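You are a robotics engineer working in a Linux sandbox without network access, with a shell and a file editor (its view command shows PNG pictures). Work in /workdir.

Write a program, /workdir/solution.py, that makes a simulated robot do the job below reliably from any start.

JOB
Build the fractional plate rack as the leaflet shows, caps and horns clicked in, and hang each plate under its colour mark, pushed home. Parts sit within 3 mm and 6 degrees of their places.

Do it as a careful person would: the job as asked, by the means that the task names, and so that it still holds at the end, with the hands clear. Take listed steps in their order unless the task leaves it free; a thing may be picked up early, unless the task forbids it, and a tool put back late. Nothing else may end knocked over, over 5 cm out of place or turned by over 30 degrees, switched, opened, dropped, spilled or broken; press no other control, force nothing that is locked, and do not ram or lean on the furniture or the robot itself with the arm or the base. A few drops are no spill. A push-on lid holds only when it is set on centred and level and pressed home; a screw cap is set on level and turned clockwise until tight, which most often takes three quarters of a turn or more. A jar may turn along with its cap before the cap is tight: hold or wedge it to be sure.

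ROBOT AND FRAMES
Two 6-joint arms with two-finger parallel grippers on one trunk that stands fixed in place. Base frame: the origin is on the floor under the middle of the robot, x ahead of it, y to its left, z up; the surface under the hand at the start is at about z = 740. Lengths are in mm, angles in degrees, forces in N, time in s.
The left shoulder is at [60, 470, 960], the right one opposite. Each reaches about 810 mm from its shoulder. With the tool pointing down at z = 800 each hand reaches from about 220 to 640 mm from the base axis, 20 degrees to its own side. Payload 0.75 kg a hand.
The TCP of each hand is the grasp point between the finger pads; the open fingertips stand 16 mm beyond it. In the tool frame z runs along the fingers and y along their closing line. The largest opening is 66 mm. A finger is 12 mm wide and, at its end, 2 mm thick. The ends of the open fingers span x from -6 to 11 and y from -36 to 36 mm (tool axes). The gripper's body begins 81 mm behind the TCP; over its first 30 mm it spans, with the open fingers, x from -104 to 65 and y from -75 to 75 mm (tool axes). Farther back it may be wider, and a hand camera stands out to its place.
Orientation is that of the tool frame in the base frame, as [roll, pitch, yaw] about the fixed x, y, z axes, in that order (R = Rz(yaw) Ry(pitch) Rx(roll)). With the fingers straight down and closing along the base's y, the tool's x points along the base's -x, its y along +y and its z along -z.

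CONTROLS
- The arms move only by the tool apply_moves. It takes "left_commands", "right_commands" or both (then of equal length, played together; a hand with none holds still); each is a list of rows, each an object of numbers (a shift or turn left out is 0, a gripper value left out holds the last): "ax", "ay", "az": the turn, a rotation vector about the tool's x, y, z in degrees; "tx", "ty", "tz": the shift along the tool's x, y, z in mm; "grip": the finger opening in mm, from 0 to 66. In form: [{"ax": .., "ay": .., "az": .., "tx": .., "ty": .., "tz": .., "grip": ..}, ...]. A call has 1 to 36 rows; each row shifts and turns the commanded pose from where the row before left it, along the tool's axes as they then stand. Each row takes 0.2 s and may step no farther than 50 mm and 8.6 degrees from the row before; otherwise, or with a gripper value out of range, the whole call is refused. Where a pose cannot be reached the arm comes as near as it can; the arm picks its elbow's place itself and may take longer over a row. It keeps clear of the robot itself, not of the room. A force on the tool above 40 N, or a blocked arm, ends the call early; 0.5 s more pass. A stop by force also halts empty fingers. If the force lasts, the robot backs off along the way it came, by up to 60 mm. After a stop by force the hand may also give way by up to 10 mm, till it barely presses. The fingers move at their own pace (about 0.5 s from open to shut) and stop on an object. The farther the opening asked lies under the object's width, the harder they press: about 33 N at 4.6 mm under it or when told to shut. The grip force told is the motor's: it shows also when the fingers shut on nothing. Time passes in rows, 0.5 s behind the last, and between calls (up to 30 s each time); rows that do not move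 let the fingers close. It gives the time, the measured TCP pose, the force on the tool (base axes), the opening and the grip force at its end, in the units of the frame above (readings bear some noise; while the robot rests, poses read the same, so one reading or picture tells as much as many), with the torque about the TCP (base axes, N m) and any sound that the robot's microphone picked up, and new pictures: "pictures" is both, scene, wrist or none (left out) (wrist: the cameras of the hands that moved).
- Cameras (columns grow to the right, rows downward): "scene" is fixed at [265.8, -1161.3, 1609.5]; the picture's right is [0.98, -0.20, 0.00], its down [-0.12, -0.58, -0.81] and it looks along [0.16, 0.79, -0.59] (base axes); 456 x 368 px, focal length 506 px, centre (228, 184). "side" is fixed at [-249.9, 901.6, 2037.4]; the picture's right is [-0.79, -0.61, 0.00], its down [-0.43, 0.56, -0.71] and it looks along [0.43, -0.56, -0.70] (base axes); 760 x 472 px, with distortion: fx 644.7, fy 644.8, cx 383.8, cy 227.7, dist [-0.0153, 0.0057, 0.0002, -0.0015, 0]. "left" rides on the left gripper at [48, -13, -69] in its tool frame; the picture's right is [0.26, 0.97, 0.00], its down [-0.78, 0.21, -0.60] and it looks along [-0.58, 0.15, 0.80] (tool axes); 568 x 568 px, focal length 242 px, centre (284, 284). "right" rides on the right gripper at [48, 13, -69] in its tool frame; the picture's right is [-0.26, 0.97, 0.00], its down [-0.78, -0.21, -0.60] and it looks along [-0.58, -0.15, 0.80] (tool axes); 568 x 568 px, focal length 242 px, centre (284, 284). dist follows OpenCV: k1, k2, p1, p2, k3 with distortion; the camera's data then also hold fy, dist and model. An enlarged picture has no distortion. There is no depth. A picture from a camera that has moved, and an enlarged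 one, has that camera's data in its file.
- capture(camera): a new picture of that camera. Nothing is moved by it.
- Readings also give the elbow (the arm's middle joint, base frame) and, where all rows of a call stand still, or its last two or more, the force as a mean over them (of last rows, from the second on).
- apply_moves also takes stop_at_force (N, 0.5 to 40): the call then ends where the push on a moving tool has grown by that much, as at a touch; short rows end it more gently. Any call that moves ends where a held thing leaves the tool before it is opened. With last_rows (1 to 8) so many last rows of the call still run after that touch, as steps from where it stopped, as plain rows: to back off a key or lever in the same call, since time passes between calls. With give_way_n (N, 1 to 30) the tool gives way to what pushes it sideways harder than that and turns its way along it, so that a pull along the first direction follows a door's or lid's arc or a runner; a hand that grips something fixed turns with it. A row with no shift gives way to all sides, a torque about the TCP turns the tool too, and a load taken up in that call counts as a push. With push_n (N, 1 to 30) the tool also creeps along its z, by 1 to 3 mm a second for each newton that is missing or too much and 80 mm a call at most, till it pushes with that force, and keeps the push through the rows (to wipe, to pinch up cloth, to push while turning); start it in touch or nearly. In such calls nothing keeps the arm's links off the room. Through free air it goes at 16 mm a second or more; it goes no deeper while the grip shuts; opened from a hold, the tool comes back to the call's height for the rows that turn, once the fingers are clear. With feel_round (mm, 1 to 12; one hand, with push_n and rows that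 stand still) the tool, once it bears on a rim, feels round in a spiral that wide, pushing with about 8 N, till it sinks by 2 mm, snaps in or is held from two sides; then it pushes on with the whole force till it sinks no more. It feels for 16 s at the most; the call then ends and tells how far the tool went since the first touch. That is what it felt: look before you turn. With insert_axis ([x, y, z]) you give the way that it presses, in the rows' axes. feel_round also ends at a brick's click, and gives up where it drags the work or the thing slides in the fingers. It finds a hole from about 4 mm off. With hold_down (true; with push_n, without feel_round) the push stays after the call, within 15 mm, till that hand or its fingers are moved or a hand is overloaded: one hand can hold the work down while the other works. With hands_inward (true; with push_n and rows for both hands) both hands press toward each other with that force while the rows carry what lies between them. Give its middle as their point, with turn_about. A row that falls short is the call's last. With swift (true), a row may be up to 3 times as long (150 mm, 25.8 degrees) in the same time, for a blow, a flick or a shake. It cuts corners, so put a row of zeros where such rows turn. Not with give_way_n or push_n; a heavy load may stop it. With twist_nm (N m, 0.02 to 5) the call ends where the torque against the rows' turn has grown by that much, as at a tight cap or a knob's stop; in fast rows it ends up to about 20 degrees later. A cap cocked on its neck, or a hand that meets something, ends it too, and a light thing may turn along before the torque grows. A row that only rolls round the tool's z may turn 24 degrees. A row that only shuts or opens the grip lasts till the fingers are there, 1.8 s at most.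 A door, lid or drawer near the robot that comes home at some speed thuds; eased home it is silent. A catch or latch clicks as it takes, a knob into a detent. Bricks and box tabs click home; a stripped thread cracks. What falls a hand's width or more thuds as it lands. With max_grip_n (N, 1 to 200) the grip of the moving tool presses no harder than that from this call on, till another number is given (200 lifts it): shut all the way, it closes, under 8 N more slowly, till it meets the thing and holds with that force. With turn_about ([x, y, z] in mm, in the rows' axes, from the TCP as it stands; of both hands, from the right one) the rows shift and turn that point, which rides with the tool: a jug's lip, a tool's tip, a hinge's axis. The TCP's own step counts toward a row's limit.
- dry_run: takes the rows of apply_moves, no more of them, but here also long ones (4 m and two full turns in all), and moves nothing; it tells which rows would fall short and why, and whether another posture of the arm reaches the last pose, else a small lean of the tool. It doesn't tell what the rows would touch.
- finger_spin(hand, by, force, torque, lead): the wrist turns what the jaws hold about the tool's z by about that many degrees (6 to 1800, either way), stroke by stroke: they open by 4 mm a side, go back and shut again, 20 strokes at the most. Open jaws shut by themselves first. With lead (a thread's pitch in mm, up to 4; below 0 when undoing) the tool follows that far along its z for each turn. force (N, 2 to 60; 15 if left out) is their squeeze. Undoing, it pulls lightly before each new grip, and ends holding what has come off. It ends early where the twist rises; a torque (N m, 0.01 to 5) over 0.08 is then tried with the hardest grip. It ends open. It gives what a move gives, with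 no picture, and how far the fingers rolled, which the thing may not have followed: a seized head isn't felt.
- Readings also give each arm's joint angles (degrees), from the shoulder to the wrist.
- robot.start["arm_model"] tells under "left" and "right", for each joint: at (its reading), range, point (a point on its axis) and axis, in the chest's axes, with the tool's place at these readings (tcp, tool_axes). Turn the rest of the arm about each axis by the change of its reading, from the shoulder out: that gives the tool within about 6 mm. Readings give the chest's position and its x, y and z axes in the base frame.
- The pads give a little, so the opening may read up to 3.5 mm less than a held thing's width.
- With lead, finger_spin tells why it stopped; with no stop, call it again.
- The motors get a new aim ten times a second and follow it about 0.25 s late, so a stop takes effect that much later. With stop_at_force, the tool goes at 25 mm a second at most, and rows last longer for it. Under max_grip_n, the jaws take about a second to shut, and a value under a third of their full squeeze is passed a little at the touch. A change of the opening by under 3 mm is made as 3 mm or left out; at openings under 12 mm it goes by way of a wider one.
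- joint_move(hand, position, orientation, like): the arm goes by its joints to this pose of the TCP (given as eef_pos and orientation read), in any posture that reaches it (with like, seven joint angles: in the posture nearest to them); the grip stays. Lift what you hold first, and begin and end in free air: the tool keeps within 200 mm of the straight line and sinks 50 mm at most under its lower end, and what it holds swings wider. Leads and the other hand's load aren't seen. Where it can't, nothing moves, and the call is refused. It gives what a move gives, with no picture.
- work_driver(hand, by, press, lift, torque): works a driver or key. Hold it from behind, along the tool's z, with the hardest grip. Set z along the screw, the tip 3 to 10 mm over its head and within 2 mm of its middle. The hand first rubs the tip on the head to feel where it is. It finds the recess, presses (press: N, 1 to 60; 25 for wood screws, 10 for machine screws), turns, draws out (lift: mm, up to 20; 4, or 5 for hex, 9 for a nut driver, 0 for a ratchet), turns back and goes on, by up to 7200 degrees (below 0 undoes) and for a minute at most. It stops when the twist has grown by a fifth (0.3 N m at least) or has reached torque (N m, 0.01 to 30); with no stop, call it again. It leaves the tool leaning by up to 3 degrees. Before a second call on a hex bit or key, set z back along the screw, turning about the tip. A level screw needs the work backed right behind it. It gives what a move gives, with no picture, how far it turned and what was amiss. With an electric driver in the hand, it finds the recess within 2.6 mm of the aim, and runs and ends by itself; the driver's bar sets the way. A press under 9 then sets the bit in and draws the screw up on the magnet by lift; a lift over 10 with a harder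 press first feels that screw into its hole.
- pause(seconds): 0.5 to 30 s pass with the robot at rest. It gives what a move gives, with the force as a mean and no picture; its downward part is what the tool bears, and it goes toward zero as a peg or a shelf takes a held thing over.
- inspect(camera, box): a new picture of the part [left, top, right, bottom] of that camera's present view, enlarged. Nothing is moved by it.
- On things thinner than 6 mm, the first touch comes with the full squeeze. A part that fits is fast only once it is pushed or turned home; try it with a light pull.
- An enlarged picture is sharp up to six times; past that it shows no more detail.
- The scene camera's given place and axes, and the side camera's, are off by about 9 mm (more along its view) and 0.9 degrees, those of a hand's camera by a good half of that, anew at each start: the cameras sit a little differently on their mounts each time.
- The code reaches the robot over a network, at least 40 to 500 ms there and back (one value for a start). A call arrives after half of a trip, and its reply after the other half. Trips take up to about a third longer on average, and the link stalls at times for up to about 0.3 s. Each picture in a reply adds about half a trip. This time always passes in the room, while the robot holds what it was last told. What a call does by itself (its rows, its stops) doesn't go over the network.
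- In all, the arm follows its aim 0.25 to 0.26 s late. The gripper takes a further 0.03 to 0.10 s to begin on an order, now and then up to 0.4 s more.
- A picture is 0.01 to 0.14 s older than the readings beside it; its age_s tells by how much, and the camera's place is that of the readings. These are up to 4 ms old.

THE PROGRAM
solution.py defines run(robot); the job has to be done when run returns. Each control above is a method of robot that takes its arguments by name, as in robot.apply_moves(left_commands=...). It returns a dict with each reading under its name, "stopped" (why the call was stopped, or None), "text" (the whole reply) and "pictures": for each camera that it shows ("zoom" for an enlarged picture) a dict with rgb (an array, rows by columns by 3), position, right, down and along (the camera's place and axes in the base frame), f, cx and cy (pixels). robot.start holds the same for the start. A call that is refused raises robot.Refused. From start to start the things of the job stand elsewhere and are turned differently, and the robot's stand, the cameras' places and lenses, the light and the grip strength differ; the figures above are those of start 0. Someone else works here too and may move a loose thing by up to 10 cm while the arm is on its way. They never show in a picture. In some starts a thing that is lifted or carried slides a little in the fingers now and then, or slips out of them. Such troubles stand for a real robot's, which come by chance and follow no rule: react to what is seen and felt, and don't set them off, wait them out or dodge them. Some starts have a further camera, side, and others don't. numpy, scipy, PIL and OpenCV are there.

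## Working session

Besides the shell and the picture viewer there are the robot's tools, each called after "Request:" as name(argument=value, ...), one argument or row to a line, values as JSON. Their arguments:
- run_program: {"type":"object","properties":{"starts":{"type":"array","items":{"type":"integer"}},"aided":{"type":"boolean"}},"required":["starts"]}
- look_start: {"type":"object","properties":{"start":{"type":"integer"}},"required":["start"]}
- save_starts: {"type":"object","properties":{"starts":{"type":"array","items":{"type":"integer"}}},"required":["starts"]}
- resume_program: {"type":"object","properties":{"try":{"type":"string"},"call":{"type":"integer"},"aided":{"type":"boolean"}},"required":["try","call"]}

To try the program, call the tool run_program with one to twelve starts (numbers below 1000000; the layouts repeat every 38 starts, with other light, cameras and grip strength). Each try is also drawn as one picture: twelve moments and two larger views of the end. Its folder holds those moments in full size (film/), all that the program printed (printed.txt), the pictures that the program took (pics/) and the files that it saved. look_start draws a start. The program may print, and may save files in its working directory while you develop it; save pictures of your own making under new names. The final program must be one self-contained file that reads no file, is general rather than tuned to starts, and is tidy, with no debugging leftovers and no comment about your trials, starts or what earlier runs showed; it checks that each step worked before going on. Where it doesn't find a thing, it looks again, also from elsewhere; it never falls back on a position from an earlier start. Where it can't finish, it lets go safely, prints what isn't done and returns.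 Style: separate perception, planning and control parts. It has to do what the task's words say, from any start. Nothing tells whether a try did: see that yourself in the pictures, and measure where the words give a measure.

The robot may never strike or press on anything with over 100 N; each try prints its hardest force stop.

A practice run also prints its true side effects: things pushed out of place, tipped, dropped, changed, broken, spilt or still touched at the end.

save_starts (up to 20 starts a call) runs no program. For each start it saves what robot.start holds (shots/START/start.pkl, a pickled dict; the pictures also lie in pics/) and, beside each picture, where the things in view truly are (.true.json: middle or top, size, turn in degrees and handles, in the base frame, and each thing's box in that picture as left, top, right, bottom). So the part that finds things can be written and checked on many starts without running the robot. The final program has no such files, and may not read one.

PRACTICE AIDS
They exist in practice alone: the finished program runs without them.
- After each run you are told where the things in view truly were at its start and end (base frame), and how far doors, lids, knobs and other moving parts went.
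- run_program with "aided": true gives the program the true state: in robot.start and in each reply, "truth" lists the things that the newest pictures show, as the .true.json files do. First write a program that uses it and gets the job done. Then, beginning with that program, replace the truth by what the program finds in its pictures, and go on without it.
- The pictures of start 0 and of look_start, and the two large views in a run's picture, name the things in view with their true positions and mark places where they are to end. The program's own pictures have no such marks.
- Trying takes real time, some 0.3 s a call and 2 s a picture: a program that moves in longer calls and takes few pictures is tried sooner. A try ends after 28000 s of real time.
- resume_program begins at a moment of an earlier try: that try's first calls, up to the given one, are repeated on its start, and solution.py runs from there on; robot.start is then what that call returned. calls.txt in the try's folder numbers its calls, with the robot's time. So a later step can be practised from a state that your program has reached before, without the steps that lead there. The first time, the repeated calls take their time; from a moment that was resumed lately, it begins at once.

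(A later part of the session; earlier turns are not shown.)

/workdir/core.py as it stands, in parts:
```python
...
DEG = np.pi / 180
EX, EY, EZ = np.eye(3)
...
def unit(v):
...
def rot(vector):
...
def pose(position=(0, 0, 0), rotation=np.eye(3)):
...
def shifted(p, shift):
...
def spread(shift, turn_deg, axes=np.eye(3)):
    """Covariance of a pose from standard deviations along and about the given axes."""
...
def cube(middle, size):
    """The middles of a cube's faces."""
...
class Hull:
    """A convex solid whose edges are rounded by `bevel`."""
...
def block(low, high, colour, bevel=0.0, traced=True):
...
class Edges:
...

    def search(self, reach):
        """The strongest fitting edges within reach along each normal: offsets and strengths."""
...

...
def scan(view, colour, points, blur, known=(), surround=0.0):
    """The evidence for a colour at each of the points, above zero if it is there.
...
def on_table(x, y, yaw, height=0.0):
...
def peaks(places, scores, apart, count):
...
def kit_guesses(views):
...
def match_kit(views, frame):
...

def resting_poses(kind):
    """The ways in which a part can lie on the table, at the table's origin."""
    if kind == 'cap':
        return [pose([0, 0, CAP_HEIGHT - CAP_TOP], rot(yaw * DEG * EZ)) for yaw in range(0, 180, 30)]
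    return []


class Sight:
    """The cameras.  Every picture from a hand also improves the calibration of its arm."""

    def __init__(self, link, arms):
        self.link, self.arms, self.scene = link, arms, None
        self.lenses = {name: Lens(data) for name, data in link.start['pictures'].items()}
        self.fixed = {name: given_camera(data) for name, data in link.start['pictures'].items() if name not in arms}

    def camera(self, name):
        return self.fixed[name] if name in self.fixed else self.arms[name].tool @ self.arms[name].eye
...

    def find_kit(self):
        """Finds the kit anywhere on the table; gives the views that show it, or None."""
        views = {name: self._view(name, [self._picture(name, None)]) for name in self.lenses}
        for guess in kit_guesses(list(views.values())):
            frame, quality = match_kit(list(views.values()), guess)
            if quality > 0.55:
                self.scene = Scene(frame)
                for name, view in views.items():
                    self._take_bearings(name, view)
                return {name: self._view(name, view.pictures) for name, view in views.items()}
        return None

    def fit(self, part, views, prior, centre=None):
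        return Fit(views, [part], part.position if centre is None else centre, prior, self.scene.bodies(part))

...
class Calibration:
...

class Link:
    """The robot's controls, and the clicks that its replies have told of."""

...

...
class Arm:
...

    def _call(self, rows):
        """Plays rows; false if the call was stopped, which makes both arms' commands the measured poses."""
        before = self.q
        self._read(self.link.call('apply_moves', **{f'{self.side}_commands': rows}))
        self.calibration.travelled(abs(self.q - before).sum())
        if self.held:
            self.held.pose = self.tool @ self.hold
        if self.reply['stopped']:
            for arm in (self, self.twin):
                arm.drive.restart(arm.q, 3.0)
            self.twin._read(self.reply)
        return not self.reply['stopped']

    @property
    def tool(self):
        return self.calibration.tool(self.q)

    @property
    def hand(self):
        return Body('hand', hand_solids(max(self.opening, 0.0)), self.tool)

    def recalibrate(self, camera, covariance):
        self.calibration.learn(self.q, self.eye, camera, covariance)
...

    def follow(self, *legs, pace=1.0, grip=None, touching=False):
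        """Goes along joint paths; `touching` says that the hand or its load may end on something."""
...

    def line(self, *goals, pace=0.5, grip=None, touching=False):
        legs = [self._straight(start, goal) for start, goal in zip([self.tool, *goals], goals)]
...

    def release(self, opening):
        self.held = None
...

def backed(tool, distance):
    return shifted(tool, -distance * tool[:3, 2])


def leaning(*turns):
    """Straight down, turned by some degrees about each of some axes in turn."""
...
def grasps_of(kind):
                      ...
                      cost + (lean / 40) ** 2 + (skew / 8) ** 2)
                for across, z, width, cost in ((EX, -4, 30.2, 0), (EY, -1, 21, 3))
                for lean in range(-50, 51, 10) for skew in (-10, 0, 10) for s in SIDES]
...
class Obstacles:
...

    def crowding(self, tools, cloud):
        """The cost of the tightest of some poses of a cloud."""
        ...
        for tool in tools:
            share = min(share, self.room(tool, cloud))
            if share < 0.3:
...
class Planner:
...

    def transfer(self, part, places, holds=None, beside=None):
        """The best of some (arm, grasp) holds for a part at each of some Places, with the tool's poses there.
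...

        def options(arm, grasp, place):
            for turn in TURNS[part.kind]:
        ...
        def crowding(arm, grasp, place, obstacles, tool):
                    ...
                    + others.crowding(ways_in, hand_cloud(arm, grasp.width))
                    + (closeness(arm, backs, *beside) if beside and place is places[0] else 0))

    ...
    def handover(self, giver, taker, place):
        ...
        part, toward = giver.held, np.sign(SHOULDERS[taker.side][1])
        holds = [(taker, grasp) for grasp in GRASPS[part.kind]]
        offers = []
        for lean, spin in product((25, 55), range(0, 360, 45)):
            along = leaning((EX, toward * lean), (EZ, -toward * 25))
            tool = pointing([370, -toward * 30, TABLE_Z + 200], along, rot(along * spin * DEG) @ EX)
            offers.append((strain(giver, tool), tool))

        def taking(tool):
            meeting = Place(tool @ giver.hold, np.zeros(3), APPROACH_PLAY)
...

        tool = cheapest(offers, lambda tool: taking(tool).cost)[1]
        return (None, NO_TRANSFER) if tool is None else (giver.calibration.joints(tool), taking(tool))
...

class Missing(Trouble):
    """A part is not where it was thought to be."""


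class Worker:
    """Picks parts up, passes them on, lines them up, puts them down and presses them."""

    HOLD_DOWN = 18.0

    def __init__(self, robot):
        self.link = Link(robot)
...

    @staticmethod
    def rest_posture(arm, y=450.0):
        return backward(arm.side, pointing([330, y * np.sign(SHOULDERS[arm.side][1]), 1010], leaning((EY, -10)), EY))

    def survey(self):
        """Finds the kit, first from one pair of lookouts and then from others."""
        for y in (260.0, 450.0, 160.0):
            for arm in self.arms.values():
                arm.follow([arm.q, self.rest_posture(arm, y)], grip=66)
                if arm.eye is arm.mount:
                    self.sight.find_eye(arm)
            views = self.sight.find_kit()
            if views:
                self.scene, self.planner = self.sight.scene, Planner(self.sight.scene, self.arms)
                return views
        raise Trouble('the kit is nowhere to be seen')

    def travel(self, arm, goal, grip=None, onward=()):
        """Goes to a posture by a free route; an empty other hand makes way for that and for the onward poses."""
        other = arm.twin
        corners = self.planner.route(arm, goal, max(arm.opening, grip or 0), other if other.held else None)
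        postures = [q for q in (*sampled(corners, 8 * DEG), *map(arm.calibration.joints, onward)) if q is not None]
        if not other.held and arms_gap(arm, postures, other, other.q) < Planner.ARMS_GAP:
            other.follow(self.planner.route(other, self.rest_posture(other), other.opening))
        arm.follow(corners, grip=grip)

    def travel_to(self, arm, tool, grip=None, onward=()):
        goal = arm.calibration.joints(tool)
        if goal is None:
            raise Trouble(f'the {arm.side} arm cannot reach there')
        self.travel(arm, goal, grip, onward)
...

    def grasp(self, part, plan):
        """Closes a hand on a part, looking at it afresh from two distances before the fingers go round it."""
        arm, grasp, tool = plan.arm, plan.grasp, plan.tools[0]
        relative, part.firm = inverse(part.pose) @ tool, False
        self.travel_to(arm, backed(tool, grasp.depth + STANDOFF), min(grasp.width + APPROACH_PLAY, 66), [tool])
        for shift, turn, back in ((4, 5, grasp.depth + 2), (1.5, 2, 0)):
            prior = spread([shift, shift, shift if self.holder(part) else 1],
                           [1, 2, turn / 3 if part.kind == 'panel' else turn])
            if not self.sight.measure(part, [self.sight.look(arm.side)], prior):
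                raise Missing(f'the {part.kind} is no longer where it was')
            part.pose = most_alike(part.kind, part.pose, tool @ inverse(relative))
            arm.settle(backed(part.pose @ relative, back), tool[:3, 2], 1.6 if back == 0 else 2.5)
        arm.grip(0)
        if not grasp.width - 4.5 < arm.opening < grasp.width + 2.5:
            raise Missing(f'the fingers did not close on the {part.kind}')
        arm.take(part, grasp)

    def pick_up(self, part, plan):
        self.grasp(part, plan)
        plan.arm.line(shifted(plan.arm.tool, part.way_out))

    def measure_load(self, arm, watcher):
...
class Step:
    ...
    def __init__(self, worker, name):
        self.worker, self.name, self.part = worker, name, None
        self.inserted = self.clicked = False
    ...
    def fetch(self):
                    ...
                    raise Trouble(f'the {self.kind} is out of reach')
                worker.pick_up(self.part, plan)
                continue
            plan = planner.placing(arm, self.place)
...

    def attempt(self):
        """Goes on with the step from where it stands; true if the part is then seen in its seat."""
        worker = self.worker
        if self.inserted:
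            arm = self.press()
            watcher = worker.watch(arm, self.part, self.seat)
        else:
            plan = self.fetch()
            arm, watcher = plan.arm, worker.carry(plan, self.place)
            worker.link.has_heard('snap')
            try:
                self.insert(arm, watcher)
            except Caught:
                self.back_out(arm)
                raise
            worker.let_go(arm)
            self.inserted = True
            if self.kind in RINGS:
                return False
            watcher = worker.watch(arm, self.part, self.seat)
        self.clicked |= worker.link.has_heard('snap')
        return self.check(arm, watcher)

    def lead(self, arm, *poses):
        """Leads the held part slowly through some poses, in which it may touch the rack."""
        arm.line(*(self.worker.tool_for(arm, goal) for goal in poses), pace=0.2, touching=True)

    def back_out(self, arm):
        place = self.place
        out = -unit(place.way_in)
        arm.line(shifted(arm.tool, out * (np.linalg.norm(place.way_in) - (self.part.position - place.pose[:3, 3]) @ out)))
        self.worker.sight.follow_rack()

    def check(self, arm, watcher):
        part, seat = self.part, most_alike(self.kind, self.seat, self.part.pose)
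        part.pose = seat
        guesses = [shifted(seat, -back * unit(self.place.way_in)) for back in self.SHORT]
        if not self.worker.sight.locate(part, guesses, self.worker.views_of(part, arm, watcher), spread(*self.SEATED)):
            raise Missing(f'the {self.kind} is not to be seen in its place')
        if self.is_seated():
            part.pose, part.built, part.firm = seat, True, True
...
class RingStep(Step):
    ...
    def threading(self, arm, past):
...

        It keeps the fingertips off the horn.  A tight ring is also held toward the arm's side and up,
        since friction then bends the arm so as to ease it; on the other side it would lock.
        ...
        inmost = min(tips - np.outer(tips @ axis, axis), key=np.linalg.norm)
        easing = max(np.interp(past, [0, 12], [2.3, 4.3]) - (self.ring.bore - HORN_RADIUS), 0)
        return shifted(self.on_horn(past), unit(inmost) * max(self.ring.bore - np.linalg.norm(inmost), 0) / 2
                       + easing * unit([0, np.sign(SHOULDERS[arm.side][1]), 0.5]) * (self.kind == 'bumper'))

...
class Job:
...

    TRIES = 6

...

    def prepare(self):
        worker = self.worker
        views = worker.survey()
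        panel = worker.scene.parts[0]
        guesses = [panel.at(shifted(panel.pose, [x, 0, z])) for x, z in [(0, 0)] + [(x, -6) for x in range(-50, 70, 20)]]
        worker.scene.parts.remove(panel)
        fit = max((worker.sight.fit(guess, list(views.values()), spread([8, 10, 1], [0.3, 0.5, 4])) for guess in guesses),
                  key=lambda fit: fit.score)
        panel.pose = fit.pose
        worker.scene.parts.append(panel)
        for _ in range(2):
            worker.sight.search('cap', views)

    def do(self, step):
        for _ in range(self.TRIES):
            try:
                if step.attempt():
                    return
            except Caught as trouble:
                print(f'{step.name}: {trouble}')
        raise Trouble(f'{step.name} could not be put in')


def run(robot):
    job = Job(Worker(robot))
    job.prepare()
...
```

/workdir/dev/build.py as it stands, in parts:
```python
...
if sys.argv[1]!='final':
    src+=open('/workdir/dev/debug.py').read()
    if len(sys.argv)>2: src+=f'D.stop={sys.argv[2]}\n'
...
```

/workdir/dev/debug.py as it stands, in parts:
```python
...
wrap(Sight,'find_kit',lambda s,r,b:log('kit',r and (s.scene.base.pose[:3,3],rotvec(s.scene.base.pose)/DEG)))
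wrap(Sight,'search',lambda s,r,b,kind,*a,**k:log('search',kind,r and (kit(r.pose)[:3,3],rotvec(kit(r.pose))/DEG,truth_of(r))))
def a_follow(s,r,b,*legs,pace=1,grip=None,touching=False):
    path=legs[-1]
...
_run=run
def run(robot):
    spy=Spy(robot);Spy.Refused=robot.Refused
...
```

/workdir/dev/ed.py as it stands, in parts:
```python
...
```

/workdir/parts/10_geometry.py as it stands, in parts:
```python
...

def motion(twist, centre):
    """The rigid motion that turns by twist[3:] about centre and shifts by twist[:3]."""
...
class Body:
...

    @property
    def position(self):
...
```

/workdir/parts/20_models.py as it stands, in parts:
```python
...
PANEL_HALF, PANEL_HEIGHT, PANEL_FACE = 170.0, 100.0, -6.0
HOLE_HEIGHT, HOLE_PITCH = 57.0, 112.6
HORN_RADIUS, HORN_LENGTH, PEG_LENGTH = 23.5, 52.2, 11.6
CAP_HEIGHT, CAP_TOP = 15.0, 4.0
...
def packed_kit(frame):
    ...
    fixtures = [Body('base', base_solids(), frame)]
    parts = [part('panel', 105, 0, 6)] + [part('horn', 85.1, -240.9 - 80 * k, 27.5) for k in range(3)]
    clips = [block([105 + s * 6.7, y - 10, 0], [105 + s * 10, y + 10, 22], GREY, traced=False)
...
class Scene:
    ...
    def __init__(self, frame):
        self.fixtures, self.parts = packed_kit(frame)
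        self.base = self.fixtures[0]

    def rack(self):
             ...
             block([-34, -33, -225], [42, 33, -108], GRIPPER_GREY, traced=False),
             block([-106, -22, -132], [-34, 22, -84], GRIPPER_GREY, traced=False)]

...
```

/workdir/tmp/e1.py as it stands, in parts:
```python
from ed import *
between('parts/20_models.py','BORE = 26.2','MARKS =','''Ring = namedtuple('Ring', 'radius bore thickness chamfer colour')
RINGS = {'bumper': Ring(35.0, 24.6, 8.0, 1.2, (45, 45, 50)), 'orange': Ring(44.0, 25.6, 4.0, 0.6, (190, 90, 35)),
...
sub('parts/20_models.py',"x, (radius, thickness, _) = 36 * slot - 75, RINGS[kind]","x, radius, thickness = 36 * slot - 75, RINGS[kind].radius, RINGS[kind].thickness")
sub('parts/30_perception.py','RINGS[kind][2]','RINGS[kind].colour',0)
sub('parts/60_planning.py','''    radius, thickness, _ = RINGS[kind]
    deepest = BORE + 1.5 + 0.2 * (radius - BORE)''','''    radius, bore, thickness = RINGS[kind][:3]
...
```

```bash
cd /workdir && cat > tmp/e3.py <<'EOF'
from ed import *
M,P,S,C,L,H,J=['parts/'+n+'.py' for n in('20_models','30_perception','35_sight','50_control','60_planning','70_handling','80_job')]
sub(M,'57.0, 112.6','56.3, 112.0');sub(M,'23.5, 52.2, 11.6','23.5, 52.3, 11.6')
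sub(M,'block([-106, -22, -132], [-34, 22, -84], GRIPPER_GREY, traced=False)]',
 '''Hull([(x, y, z) for x, z in ((-34, -132), (-80, -135), (-119, -116), (-106, -88), (-34, -108))
                   for y in (-24, 24)], GRIPPER_GREY, traced=False)]''')
sub(J,'''easing = max(np.interp(past, [0, 12], [2.3, 4.3]) - (self.ring.bore - HORN_RADIUS), 0)''','''easing = np.interp(past, [0, 12], [1.3, 3.0]) * unit([0, np.sign(SHOULDERS[arm.side][1]), 0.5])''')
sub(J,'''return shifted(self.on_horn(past), unit(inmost) * max(self.ring.bore - np.linalg.norm(inmost), 0) / 2
                       + easing * unit([0, np.sign(SHOULDERS[arm.side][1]), 0.5]) * (self.kind == 'bumper'))''','''return shifted(self.on_horn(past), easing + unit(inmost) * max(self.ring.bore - np.linalg.norm(inmost), 0) / 2)''')
sub(J,"A tight ring is also held","The ring is also held")

# ---- resting poses, search
between(S,'def resting_poses','class Sight','''def resting_poses(kind):
    """The ways in which a part can lie on the table, at the table's origin."""
    def lying(height, turn, sweep):
        return [pose(height * EZ, rot(yaw * DEG * EZ) @ rot(turn * DEG)) for yaw in range(0, sweep, 30)]

    if kind == 'cap':
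        return (lying(CAP_HEIGHT - CAP_TOP, 0 * EX, 180) + lying(10.5, 90 * EX, 360)
                + lying(CAP_TOP, 180 * EX, 180) + lying(15.1, 90 * EY, 360))
    if kind == 'horn':
        return lying(HORN_RADIUS, 0 * EX, 360) + lying(HORN_LENGTH / 2, -90 * EY, 30)
    if kind in RINGS:
        return lying(RINGS[kind].thickness / 2, 90 * EY, 30)
    return []


''')
between(S,'    def search(self',None,'''    def overview(self):
        return {name: self.look(name) for name in self.lenses}

    def search(self, part, views):
        """Looks all over the table for a part, by its colour and then closely; false if it is not found."""
        solid = part.solids[0]
        places = np.array([(x, y, TABLE_Z + 10) for x in range(170, 780, 4) for y in range(-720, 600, 4)], np.float32)
        evidence = np.array([scan(view, solid.colour, places, 0.4 * solid.radius, self.scene.bodies(part), surround=2.0)
                             for view in views.values()])
        for k in peaks(places, evidence.sum(0), 2 * solid.radius, 4):
            names = [list(views)[index] for index in np.argsort(-evidence[:, k])[:2]]
            close = [self.look(name, cube(places[k], 2 * solid.radius + 75)) for name in names]
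            guesses = [on_table(*places[k, :2], 0) @ rest for rest in resting_poses(part.kind)]
            if self.locate(part, guesses, close, spread([8, 8, 1], [1, 1, 15])):
                return True
        return False
''')

# ---- control
sub(C,'''        if self.held:
            self.held.pose = self.tool @ self.hold
        if self.reply['stopped']:''','''        if self.held and (self.opening < self.grasp.width / 2 - 1 or 'left the tool' in self.reply['text']):
            self.forget()
        if self.held:
            self.held.pose = self.tool @ self.hold
        if self.reply['stopped']:''')
between(C,'    def follow(self','    def line(','''    def _play(self, path, grip=None):
        """Takes the joints along a path that is cut into rows; false if that was stopped."""
        rows = self.drive.moving(np.vstack([self.q, path]))
        if grip is not None:
            rows[0]['grip'] = grip
        return all(self._call(rows[first:first + self.MOST_ROWS]) for first in range(0, len(rows), self.MOST_ROWS))

    def follow(self, *legs, pace=1.0, grip=None, touching=False):
        """Goes along joint paths, and back the same way if it meets something hard.

        `touching` says that the hand or its load may end on something.
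        """
        start, held, path = self.q, self.held, np.vstack([self._timed(leg, pace) for leg in legs])
        done = self._play(path, grip)
        if held and not self.held:
            raise Missing(f'the {held.kind} has slipped from the fingers')
        if not done:
            passed = path[:np.linalg.norm(path - self.q, axis=1).argmin()]
            self._play(self._timed([self.q, *passed[::-1], start], pace))
            raise Trouble(f'the {self.side} arm has met something')
        if not touching and 'out of reach' not in self.reply['text']:
            self.drive.learn(self.q)

''')
between(C,'    def release(self',None,'''    def forget(self):
        self.held = None
        self.drive.bear(None)

    def release(self, opening):
        self.forget()
        self.grip(opening)
''')
sub(C,'''class Link:''','''class Missing(Trouble):
    """A part is not where it was thought to be."""


class Link:''')
between(H,'class Missing','class Worker','')
EOF
./py tmp/e3.py
```

```text
(no output)
```

```bash
cd /workdir && cat > tmp/e4.py <<'EOF'
from ed import *
M,P,S,C,L,H,J=['parts/'+n+'.py' for n in('20_models','30_perception','35_sight','50_control','60_planning','70_handling','80_job')]
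between(C,'    def _call(self','    @property','''    def _call(self, rows):
        """Plays rows; false if the call was stopped, which makes both arms' commands the measured poses."""
        before, reply = self.q, self.link.call('apply_moves', **{f'{self.side}_commands': rows})
        for arm in (self, self.twin):
            arm._read(reply)
            if reply['stopped']:
                arm.drive.restart(arm.q, 3.0)
        self.calibration.travelled(abs(self.q - before).sum())
        for arm in (self, self.twin):
            arm._mind_load()
        return not reply['stopped']

    def _mind_load(self):
        part = self.held
        if part:
            part.pose = self.tool @ self.hold
            if self.opening < self.grasp.width / 2 or f'({self.side} hand): the held thing left' in self.reply['text']:
                self.forget()
                self.line(backed(self.tool, 30))
                raise Missing(f'the {part.kind} has slipped from the fingers')

''')
sub(C,'''        start, held, path = self.q, self.held, np.vstack([self._timed(leg, pace) for leg in legs])
        done = self._play(path, grip)
        if held and not self.held:
            raise Missing(f'the {held.kind} has slipped from the fingers')
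        if not done:''','''        start, path = self.q, np.vstack([self._timed(leg, pace) for leg in legs])
        if not self._play(path, grip):''')
between(L,'def backed','def leaning','')
sub('parts/10_geometry.py','def motion(','''def backed(tool, distance):
    return shifted(tool, -distance * tool[:3, 2])


def motion(''')

# ---- sight: panel
sub(S,'''class Sight:''','''def panel_poses(frame):
    """The ways in which the panel can stand or lean in and about its holder, for a kit whose frame is given."""
    def standing(x, y, tilt):
        return frame @ pose([x, y, -PANEL_FACE * abs(np.sin(tilt * DEG))], rot(tilt * DEG * EY))

    return ([frame @ pose(PANEL_PACKED)] + [standing(x, y, 0) for x in range(45, 200, 22) for y in (-60, 0, 60)]
            + [standing(x, 0, tilt) for x in range(50, 170, 30) for tilt in (-55, -40, -20, 20, 40, 70)])


class Sight:''')
sub(M,"parts = [part('panel', 105, 0, 6)]","parts = [part('panel', *PANEL_PACKED)]")
sub(M,"HOLE_HEIGHT, HOLE_PITCH","PANEL_PACKED = (105.0, 0.0, 6.0)\nHOLE_HEIGHT, HOLE_PITCH")
sub(M,'''        self.base = self.fixtures[0]
''','''        self.base, self.frame = self.fixtures[0], frame
''')
sub(S,'''        solid = part.solids[0]
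        places''','''        if part.kind == 'panel':
            return self.locate(part, panel_poses(self.scene.frame), list(views.values()), spread([8, 20, 1], [0.5, 5, 4]))
        solid = part.solids[0]
        places''')
between(S,'    def find_kit','    def fit(','''    def find_kit(self):
        """Finds the kit anywhere on the table; false if it is not in view."""
        views = {name: self._view(name, [self._picture(name, None)]) for name in self.lenses}
        for guess in kit_guesses(list(views.values())):
            frame, quality = match_kit(list(views.values()), guess)
            if quality > 0.55:
                self.scene = Scene(frame)
                for name, view in views.items():
                    self._take_bearings(name, view)
                return True
        return False

''')

# ---- handling
between(H,'    @staticmethod\n    def rest_posture','    def travel(self','''    @staticmethod
    def rest_posture(arm, x=330.0, y=450.0):
        return backward(arm.side, pointing([x, y * np.sign(SHOULDERS[arm.side][1]), 1010], leaning((EY, -10)), EY))

    def survey(self):
        """Finds the kit, first from one pair of lookouts and then from others."""
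        for lookout in self.LOOKOUTS:
            for arm in self.arms.values():
                arm.follow([arm.q, self.rest_posture(arm, *lookout)], grip=66)
                if arm.eye is arm.mount:
                    self.sight.find_eye(arm)
            if self.sight.find_kit():
                self.scene, self.planner = self.sight.scene, Planner(self.sight.scene, self.arms)
                return
        raise Trouble('the kit is nowhere to be seen')

    def find(self, part, guesses=()):
        """Looks for a part where it may well be and then all over the table, from one lookout after the other."""
        for lookout in (None, *self.LOOKOUTS):
            for arm in self.arms.values():
                if lookout:
                    self.travel(arm, self.rest_posture(arm, *lookout), 66)
            views = self.sight.overview()
            if (guesses and self.sight.locate(part, guesses, list(views.values()), spread(4, 5))
                    or self.sight.search(part, views)):
                part.way_out = LIFTS[part.kind] * EZ
                return
        raise Trouble(f'the {part.kind} is nowhere to be seen')

''')
sub(H,"    HOLD_DOWN = 18.0\n","    HOLD_DOWN = 18.0\n    LOOKOUTS = ((330, 260), (330, 450), (480, 330), (300, 160))\n")
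between(H,'    def grasp(self','    def pick_up','''    def grasp(self, part, plan):
        """Closes a hand on a part, looking at it afresh from two distances before the fingers go round it."""
        arm, grasp, tool = plan.arm, plan.grasp, plan.tools[0]
        relative, opening, part.firm = inverse(part.pose) @ tool, min(grasp.width + APPROACH_PLAY, 66), False
        self.travel_to(arm, backed(tool, grasp.depth + STANDOFF), opening, [tool])
        for shift, turn, back in ((4, 5, grasp.depth + 2), (1.5, 2, 0)):
            prior = spread([shift, shift, shift if self.holder(part) else 1],
                           [1, 2, turn / 3 if part.kind == 'panel' else turn])
            if not self.sight.measure(part, [self.sight.look(arm.side)], prior):
                arm.line(backed(tool, grasp.depth + STANDOFF))
                raise Missing(f'the {part.kind} is no longer where it was')
            part.pose = most_alike(part.kind, part.pose, tool @ inverse(relative))
            arm.settle(backed(part.pose @ relative, back), tool[:3, 2], 1.6 if back == 0 else 2.5)
        arm.grip(0)
        if not grasp.width - 3.5 < arm.opening < grasp.width + 2.5:
            arm.grip(opening)
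            arm.line(backed(arm.tool, grasp.depth + STANDOFF))
            raise Missing(f'the fingers did not close on the {part.kind}')
        arm.take(part, grasp)

''')

# ---- planning: handover hindrance
between(L,'    def transfer(self','        def options','''    def transfer(self, part, places, holds=None, hindrance=lambda arm, grasp, tools: 0):
        """The best of some (arm, grasp) holds for a part at each of some Places, with the tool's poses there.

        `hindrance` gives a further cost for the hand's way to the first place.
        """
        holds = holds or product(self.arms.values(), GRASPS[part.kind])
        rest = self.scene.bodies(part)
        others, around = Obstacles(rest), [Obstacles(rest + [part.at(place.pose)]) for place in places]

''')
sub(L,"(closeness(arm, backs, *beside) if beside and place is places[0] else 0))","(hindrance(arm, grasp, backs) if place is places[0] else 0))")
between(L,'        def taking(tool)','        tool = cheapest(offers','''        def hindrance(offer, arm, grasp, tools):
            hand, wide = Obstacles([giver.hand.at(offer)]), hand_cloud(arm, min(grasp.width + APPROACH_PLAY, 66))
            return (closeness(arm, tools, giver, giver.calibration.joints(offer)) + around.crowding(tools, wide, 4)
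                    + hand.crowding(tools, wide, 2) + hand.crowding(tools[:1], hand_cloud(arm, grasp.width), 2))

        def taking(offer):
            meeting = Place(offer @ giver.hold, np.zeros(3), APPROACH_PLAY)
            return self.transfer(part, [meeting, place], holds, partial(hindrance, offer))

''')
sub(L,"        holds = [(taker, grasp) for grasp in GRASPS[part.kind]]\n","        holds, around = [(taker, grasp) for grasp in GRASPS[part.kind]], Obstacles(self.scene.bodies(part))\n")
sub(L,"TABLE_Z + 200]","TABLE_Z + 230]")
sub(L,'''    def crowding(self, tools, cloud):''','''    def crowding(self, tools, cloud, scale=1.0):''')
sub(L,"share = min(share, self.room(tool, cloud))","share = min(share, self.room(tool, cloud, scale))")
sub(L,"(EY, -1, 21, 3))","(EY, -4, 21, 3))")

# ---- job
between(J,'    def attempt(self)','    def lead(self','''    def attempt(self):
        """Goes on with the step from where it stands; true if the part is then seen in its seat."""
        worker = self.worker
        if self.inserted:
            arm = self.press()
        else:
            plan = self.fetch()
            arm, watcher = plan.arm, worker.carry(plan, self.place)
            worker.link.has_heard('snap')
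            try:
                self.insert(arm, watcher)
            except Trouble:
                if arm.held:
                    self.back_out(arm)
                raise
            worker.let_go(arm)
            self.inserted = True
            if self.kind in RINGS:
                return False
        self.clicked |= worker.link.has_heard('snap')
        return self.check(arm, worker.watch(arm, self.part, self.seat))

    def recover(self):
        """Finds out where the rack and the part are after a trouble."""
        worker, part = self.worker, self.part
        worker.sight.follow_rack()
        if part and not worker.holder(part):
            guesses = [guess for guess in (self.origin, *self.nearly_seated())
                       if np.linalg.norm(guess[:2, 3] - part.position[:2]) < 50]
            worker.find(part, guesses)
            self.inserted = self.is_inserted()

    def nearly_seated(self):
        seat = most_alike(self.kind, self.seat, self.part.pose)
        return [shifted(seat, -back * unit(self.place.way_in)) for back in self.SHORT]

    def is_inserted(self):
        shift, turn = self.offset()
        inward = unit(self.place.way_in) @ self.frame[:3, :3]
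        return np.linalg.norm(np.cross(shift, inward)) < 5 and -shift @ inward < self.SHORT[-1] + 2 and turn < 25 * DEG

''')
sub(J,'''        self.worker.sight.follow_rack()

    def check(self, arm, watcher):
        part, seat = self.part, most_alike(self.kind, self.seat, self.part.pose)
        part.pose = seat
        guesses = [shifted(seat, -back * unit(self.place.way_in)) for back in self.SHORT]
''','''
    def check(self, arm, watcher):
        part, seat = self.part, most_alike(self.kind, self.seat, self.part.pose)
        part.pose, guesses = seat, self.nearly_seated()
''')
sub(J,"self.worker, self.name, self.part = worker, name, None","self.worker, self.name, self.part, self.origin = worker, name, None, None")
sub(J,"                worker.pick_up(self.part, plan)\n","                self.origin = self.part.pose\n                worker.pick_up(self.part, plan)\n")
between(J,'    def prepare(self)','def run(robot)','''    def prepare(self):
        worker = self.worker
        worker.survey()
        worker.find(worker.scene.parts[0])
        for _ in range(2):
            cap = Part('cap', np.eye(4))
            worker.find(cap)
            worker.scene.parts.append(cap)

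    def do(self, step):
        troubled = False
        for _ in range(self.TRIES):
            try:
                if troubled:
                    step.recover()
                    troubled = False
                if step.attempt():
                    return
            except Trouble as trouble:
                print(f'{step.name}: {trouble}')
                troubled = True
        raise Trouble(f'{step.name} could not be put in')


''')
sub(J,"TRIES = 6","TRIES = 8")
D='dev/debug.py'
between(D,"wrap(Sight,'search'","def a_follow","""def all_truth(kind):
    y0=min((-120,-70,-20,30),key=lambda y:abs(y-D.worker.scene.frame[1,3]))
    return [((np.array(t['centre'])-[490,y0,740]).astype(int).tolist(),t.get('yaw'),t.get('tilt')) for t in D.truth if kind in t['name']]
def b_search(s,part,views):
    log('search for',part.kind,all_truth(part.kind))
    if D.calls>30: pickle.dump((part,views,s.scene,D.truth),open(f'search{D.calls:03d}.pkl','wb'))
wrap(Sight,'search',lambda s,r,b,part,*a,**k:log('search',part.kind,r),b_search)
""")
EOF
./py tmp/e4.py && ./py dev/build.py dev 19 && (UPTO=9 ./py dev/plan.py 2 10 2>&1 | cut -c1-260 & UPTO=9 ./py dev/plan.py 0 3 2>&1 | cut -c1-260 >tmp/o2; wait; cat tmp/o2)
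```

```text
start 2 -20
  2 0 panel 10.2 r w12 37,37,59,-73z0.1,0.6,-0.8 80,47,41,-85z0.1,0.6,-0.8 0s
  2 1 cap pick 0.2 r w30 113,15,41,69z-0.1,0.1,-1.0 STOPOVER [300.   0.] 0.3 r w30 70,11,61,83z-0.2,0.1,-1.0 > 0.1 l w30 80,8,47,-40z0.2,-0.1,-1.0 70,-9,66,59z0.0,-0.2,-1.0 2s
  2 2 cap 0.3 r w30 92,0,50,97z0.0,0.0,-1.0 70,0,72,-56z0.0,0.0,-1.0 0s
  2 3 horn 3.1 r w47 83,-14,37,35z0.3,0.0,-0.9 88,-20,45,59z0.3,0.0,-0.9 BRACE 9.8 [-68.  30.  15.] 85,-31,24,20z0.2,-0.5,-0.9 gap48 3s
  2 4 horn pick 2.9 r w47 104,-81,32,89z0.6,-0.3,-0.7 HANDOVER 83,6,54,142z0.2,0.4,-0.9 > 5.8 l w47 96,-123,71,-26z-0.1,-1.0,0.1 66,24,64,-59z0.3,0.2,-0.9 BRACE 11.2 [-68. -60.  15.] 95,-64,39,-69z0.6,0.0,-0.8 gap46 17s
  2 5 horn 3.2 r w47 99,40,31,-31z0.3,0.3,-0.9 71,-14,46,62z0.3,0.2,-0.9 BRACE 6.7 [-68. 150.  13.] 100,-10,28,-79z0.2,-0.3,-1.0 gap66 2s
  2 6 bumper 0.6 r w8 117,0,46,-80z0.0,0.0,-1.0 56,37,47,-63z0.0,0.6,-0.8 PRESS 0.4 l 86,41,44,10z0.6,0.0,-0.8 0s
  2 7 bumper 0.2 r w8 108,0,50,-81z0.0,0.0,-1.0 66,17,58,-53z0.0,0.3,-0.9 PRESS 0.4 r 65,-37,54,-14z0.6,0.0,-0.8 0s
  2 8 bumper 0.2 r w8 99,0,54,-82z0.0,0.0,-1.0 72,0,70,-48z0.0,0.0,-1.0 PRESS 0.5 r 95,-44,39,-9z0.6,0.0,-0.8 0s
start 10 30
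  10 0 panel 8.1 l w12 35,-37,60,72z0.1,-0.6,-0.8 79,-47,41,84z0.1,-0.6,-0.8 0s
  10 1 cap pick 0.0 r w30 117,0,37,-9z0.0,0.0,-1.0 STOPOVER [300.   0.] 0.0 r w30 69,0,61,-27z0.0,0.0,-1.0 > 0.0 l w30 69,0,61,27z0.0,0.0,-1.0 72,0,71,57z0.0,0.0,-1.0 2s
  10 2 cap 0.3 r w30 104,15,41,-85z-0.0,0.2,-1.0 68,9,67,-58z0.0,0.2,-1.0 0s
  10 3 horn 2.8 r w47 94,-45,31,60z0.5,-0.2,-0.9 85,-36,43,77z0.5,0.0,-0.9 BRACE 9.8 [-68.  60.  14.] 92,-6,32,3z0.2,-0.3,-1.0 gap53 3s
  10 4 horn pick 2.9 r w47 83,-1,32,30z0.3,0.2,-0.9 HANDOVER 83,6,54,142z0.2,0.4,-0.9 > 10.5 l w47 95,-123,70,-26z-0.1,-1.0,0.1 95,57,45,-90z0.6,0.1,-0.8 BRACE 11.5 [-68. -60.  13.] 90,-45,25,-36z0.5,0.2,-0.8 gap39 15s
  10 5 horn pick 3.2 r w47 99,57,34,-40z0.3,0.5,-0.8 HANDOVER  > NONE 11s
  10 6 bumper 2.2 r w8 115,0,47,-74z-0.0,-0.0,-1.0 48,49,43,110z0.0,0.8,-0.6 PRESS 0.5 l 97,45,38,9z0.6,0.0,-0.8 1s
  10 7 bumper 0.2 r w8 106,0,51,-74z0.0,0.0,-1.0 64,27,51,-59z0.0,0.5,-0.9 PRESS 0.4 l 68,37,52,14z0.6,0.0,-0.8 0s
  10 8 bumper 0.1 r w8 97,0,55,-75z0.0,0.0,-1.0 71,8,63,-51z0.0,0.2,-1.0 PRESS 0.4 r 83,-41,45,-11z0.6,0.0,-0.8 0s
start 0 -120
  0 0 panel 2.1 r w12 49,28,61,-74z0.1,0.5,-0.9 86,34,44,-79z0.1,0.5,-0.9 0s
  0 1 cap 4.7 r w30 131,110,29,29z0.4,0.5,-0.8 49,37,54,115z0.0,0.6,-0.8 0s
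  0 2 cap 0.7 r w30 59,8,46,-22z0.3,0.2,-0.9 94,23,57,-88z0.0,0.3,-0.9 0s
  0 3 horn 3.2 r w47 94,39,39,-41z0.3,0.3,-0.9 108,-22,34,53z0.3,0.0,-0.9 BRACE 8.9 [-68.  30.  15.] 56,-14,36,-3z0.2,-0.5,-0.9 gap52 2s
  0 4 horn 3.2 r w47 98,40,33,-34z0.3,0.3,-0.9 67,-14,48,62z0.3,0.2,-0.9 BRACE 1.8 [  0. 167. 121.] 77,-53,49,-90z0.0,-0.7,-0.7 gap46 3s
  0 5 horn 3.2 r w47 93,-9,31,21z0.3,0.0,-0.9 86,-20,46,59z0.3,0.0,-0.9 BRACE 6.8 [  0. 167. 120.] 71,6,46,-52z0.3,-0.2,-0.9 gap61 2s
  0 6 bumper 0.2 r w8 113,23,55,55z0.0,0.3,-0.9 62,16,59,-52z0.0,0.3,-0.9 PRESS 0.4 r 64,-43,53,-8z0.6,0.0,-0.8 0s
  0 7 bumper 0.1 r w8 105,23,58,58z0.0,0.3,-0.9 69,0,71,-47z0.0,0.0,-1.0 PRESS 0.4 r 92,-43,40,-9z0.6,0.0,-0.8 0s
  0 8 bumper 0.2 r w8 96,22,61,61z0.0,0.3,-0.9 92,0,61,-58z0.0,0.0,-1.0 PRESS 0.9 r 110,-38,30,-22z0.5,0.0,-0.9 0s
start 3 -70
  3 0 panel 4.3 r w12 38,26,64,-68z0.1,0.5,-0.9 80,31,45,-73z0.1,0.5,-0.9 0s
  3 1 cap 8.0 r w30 117,72,54,-148z-0.2,0.7,-0.6 37,46,51,-67z0.0,0.8,-0.6 0s
  3 2 cap 0.5 r w30 140,7,34,16z-0.2,-0.0,-1.0 73,-9,76,-55z-0.0,-0.2,-1.0 0s
  3 3 horn 3.1 r w47 88,-12,34,29z0.3,0.0,-0.9 98,-21,39,56z0.3,0.0,-0.9 BRACE 9.1 [-68.  30.  15.] 73,-21,29,7z0.2,-0.5,-0.9 gap48 2s
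  3 4 horn pick 3.0 r w47 97,40,35,-37z0.3,0.3,-0.9 HANDOVER 83,6,54,142z0.2,0.4,-0.9 > 12.6 l w47 95,-123,70,-26z-0.1,-1.0,0.1 77,49,46,-89z0.6,0.0,-0.8 BRACE 10.8 [-68. -60.  13.] 90,-10,45,98z0.2,0.0,-1.0 gap41 16s
  3 5 horn 3.3 r w47 97,-7,28,16z0.3,0.0,-0.9 84,-14,39,60z0.3,0.2,-0.9 BRACE 6.4 [-68. 150.  13.] 91,-6,32,-87z0.2,-0.3,-1.0 gap66 2s
  3 6 bumper 0.3 r w8 117,25,51,60z0.0,0.3,-0.9 60,26,53,-57z0.0,0.5,-0.9 PRESS 0.4 l 72,38,50,13z0.6,0.0,-0.8 0s
  3 7 bumper 0.2 r w8 108,24,54,63z0.0,0.3,-0.9 67,8,65,-50z0.0,0.2,-1.0 PRESS 0.4 r 80,-40,46,-11z0.6,0.0,-0.8 0s
  3 8 bumper 0.2 r w8 99,23,58,66z0.0,0.3,-0.9 83,0,65,-53z0.0,0.0,-1.0 PRESS 0.5 r 105,-48,33,-8z0.6,0.0,-0.8 0s
```

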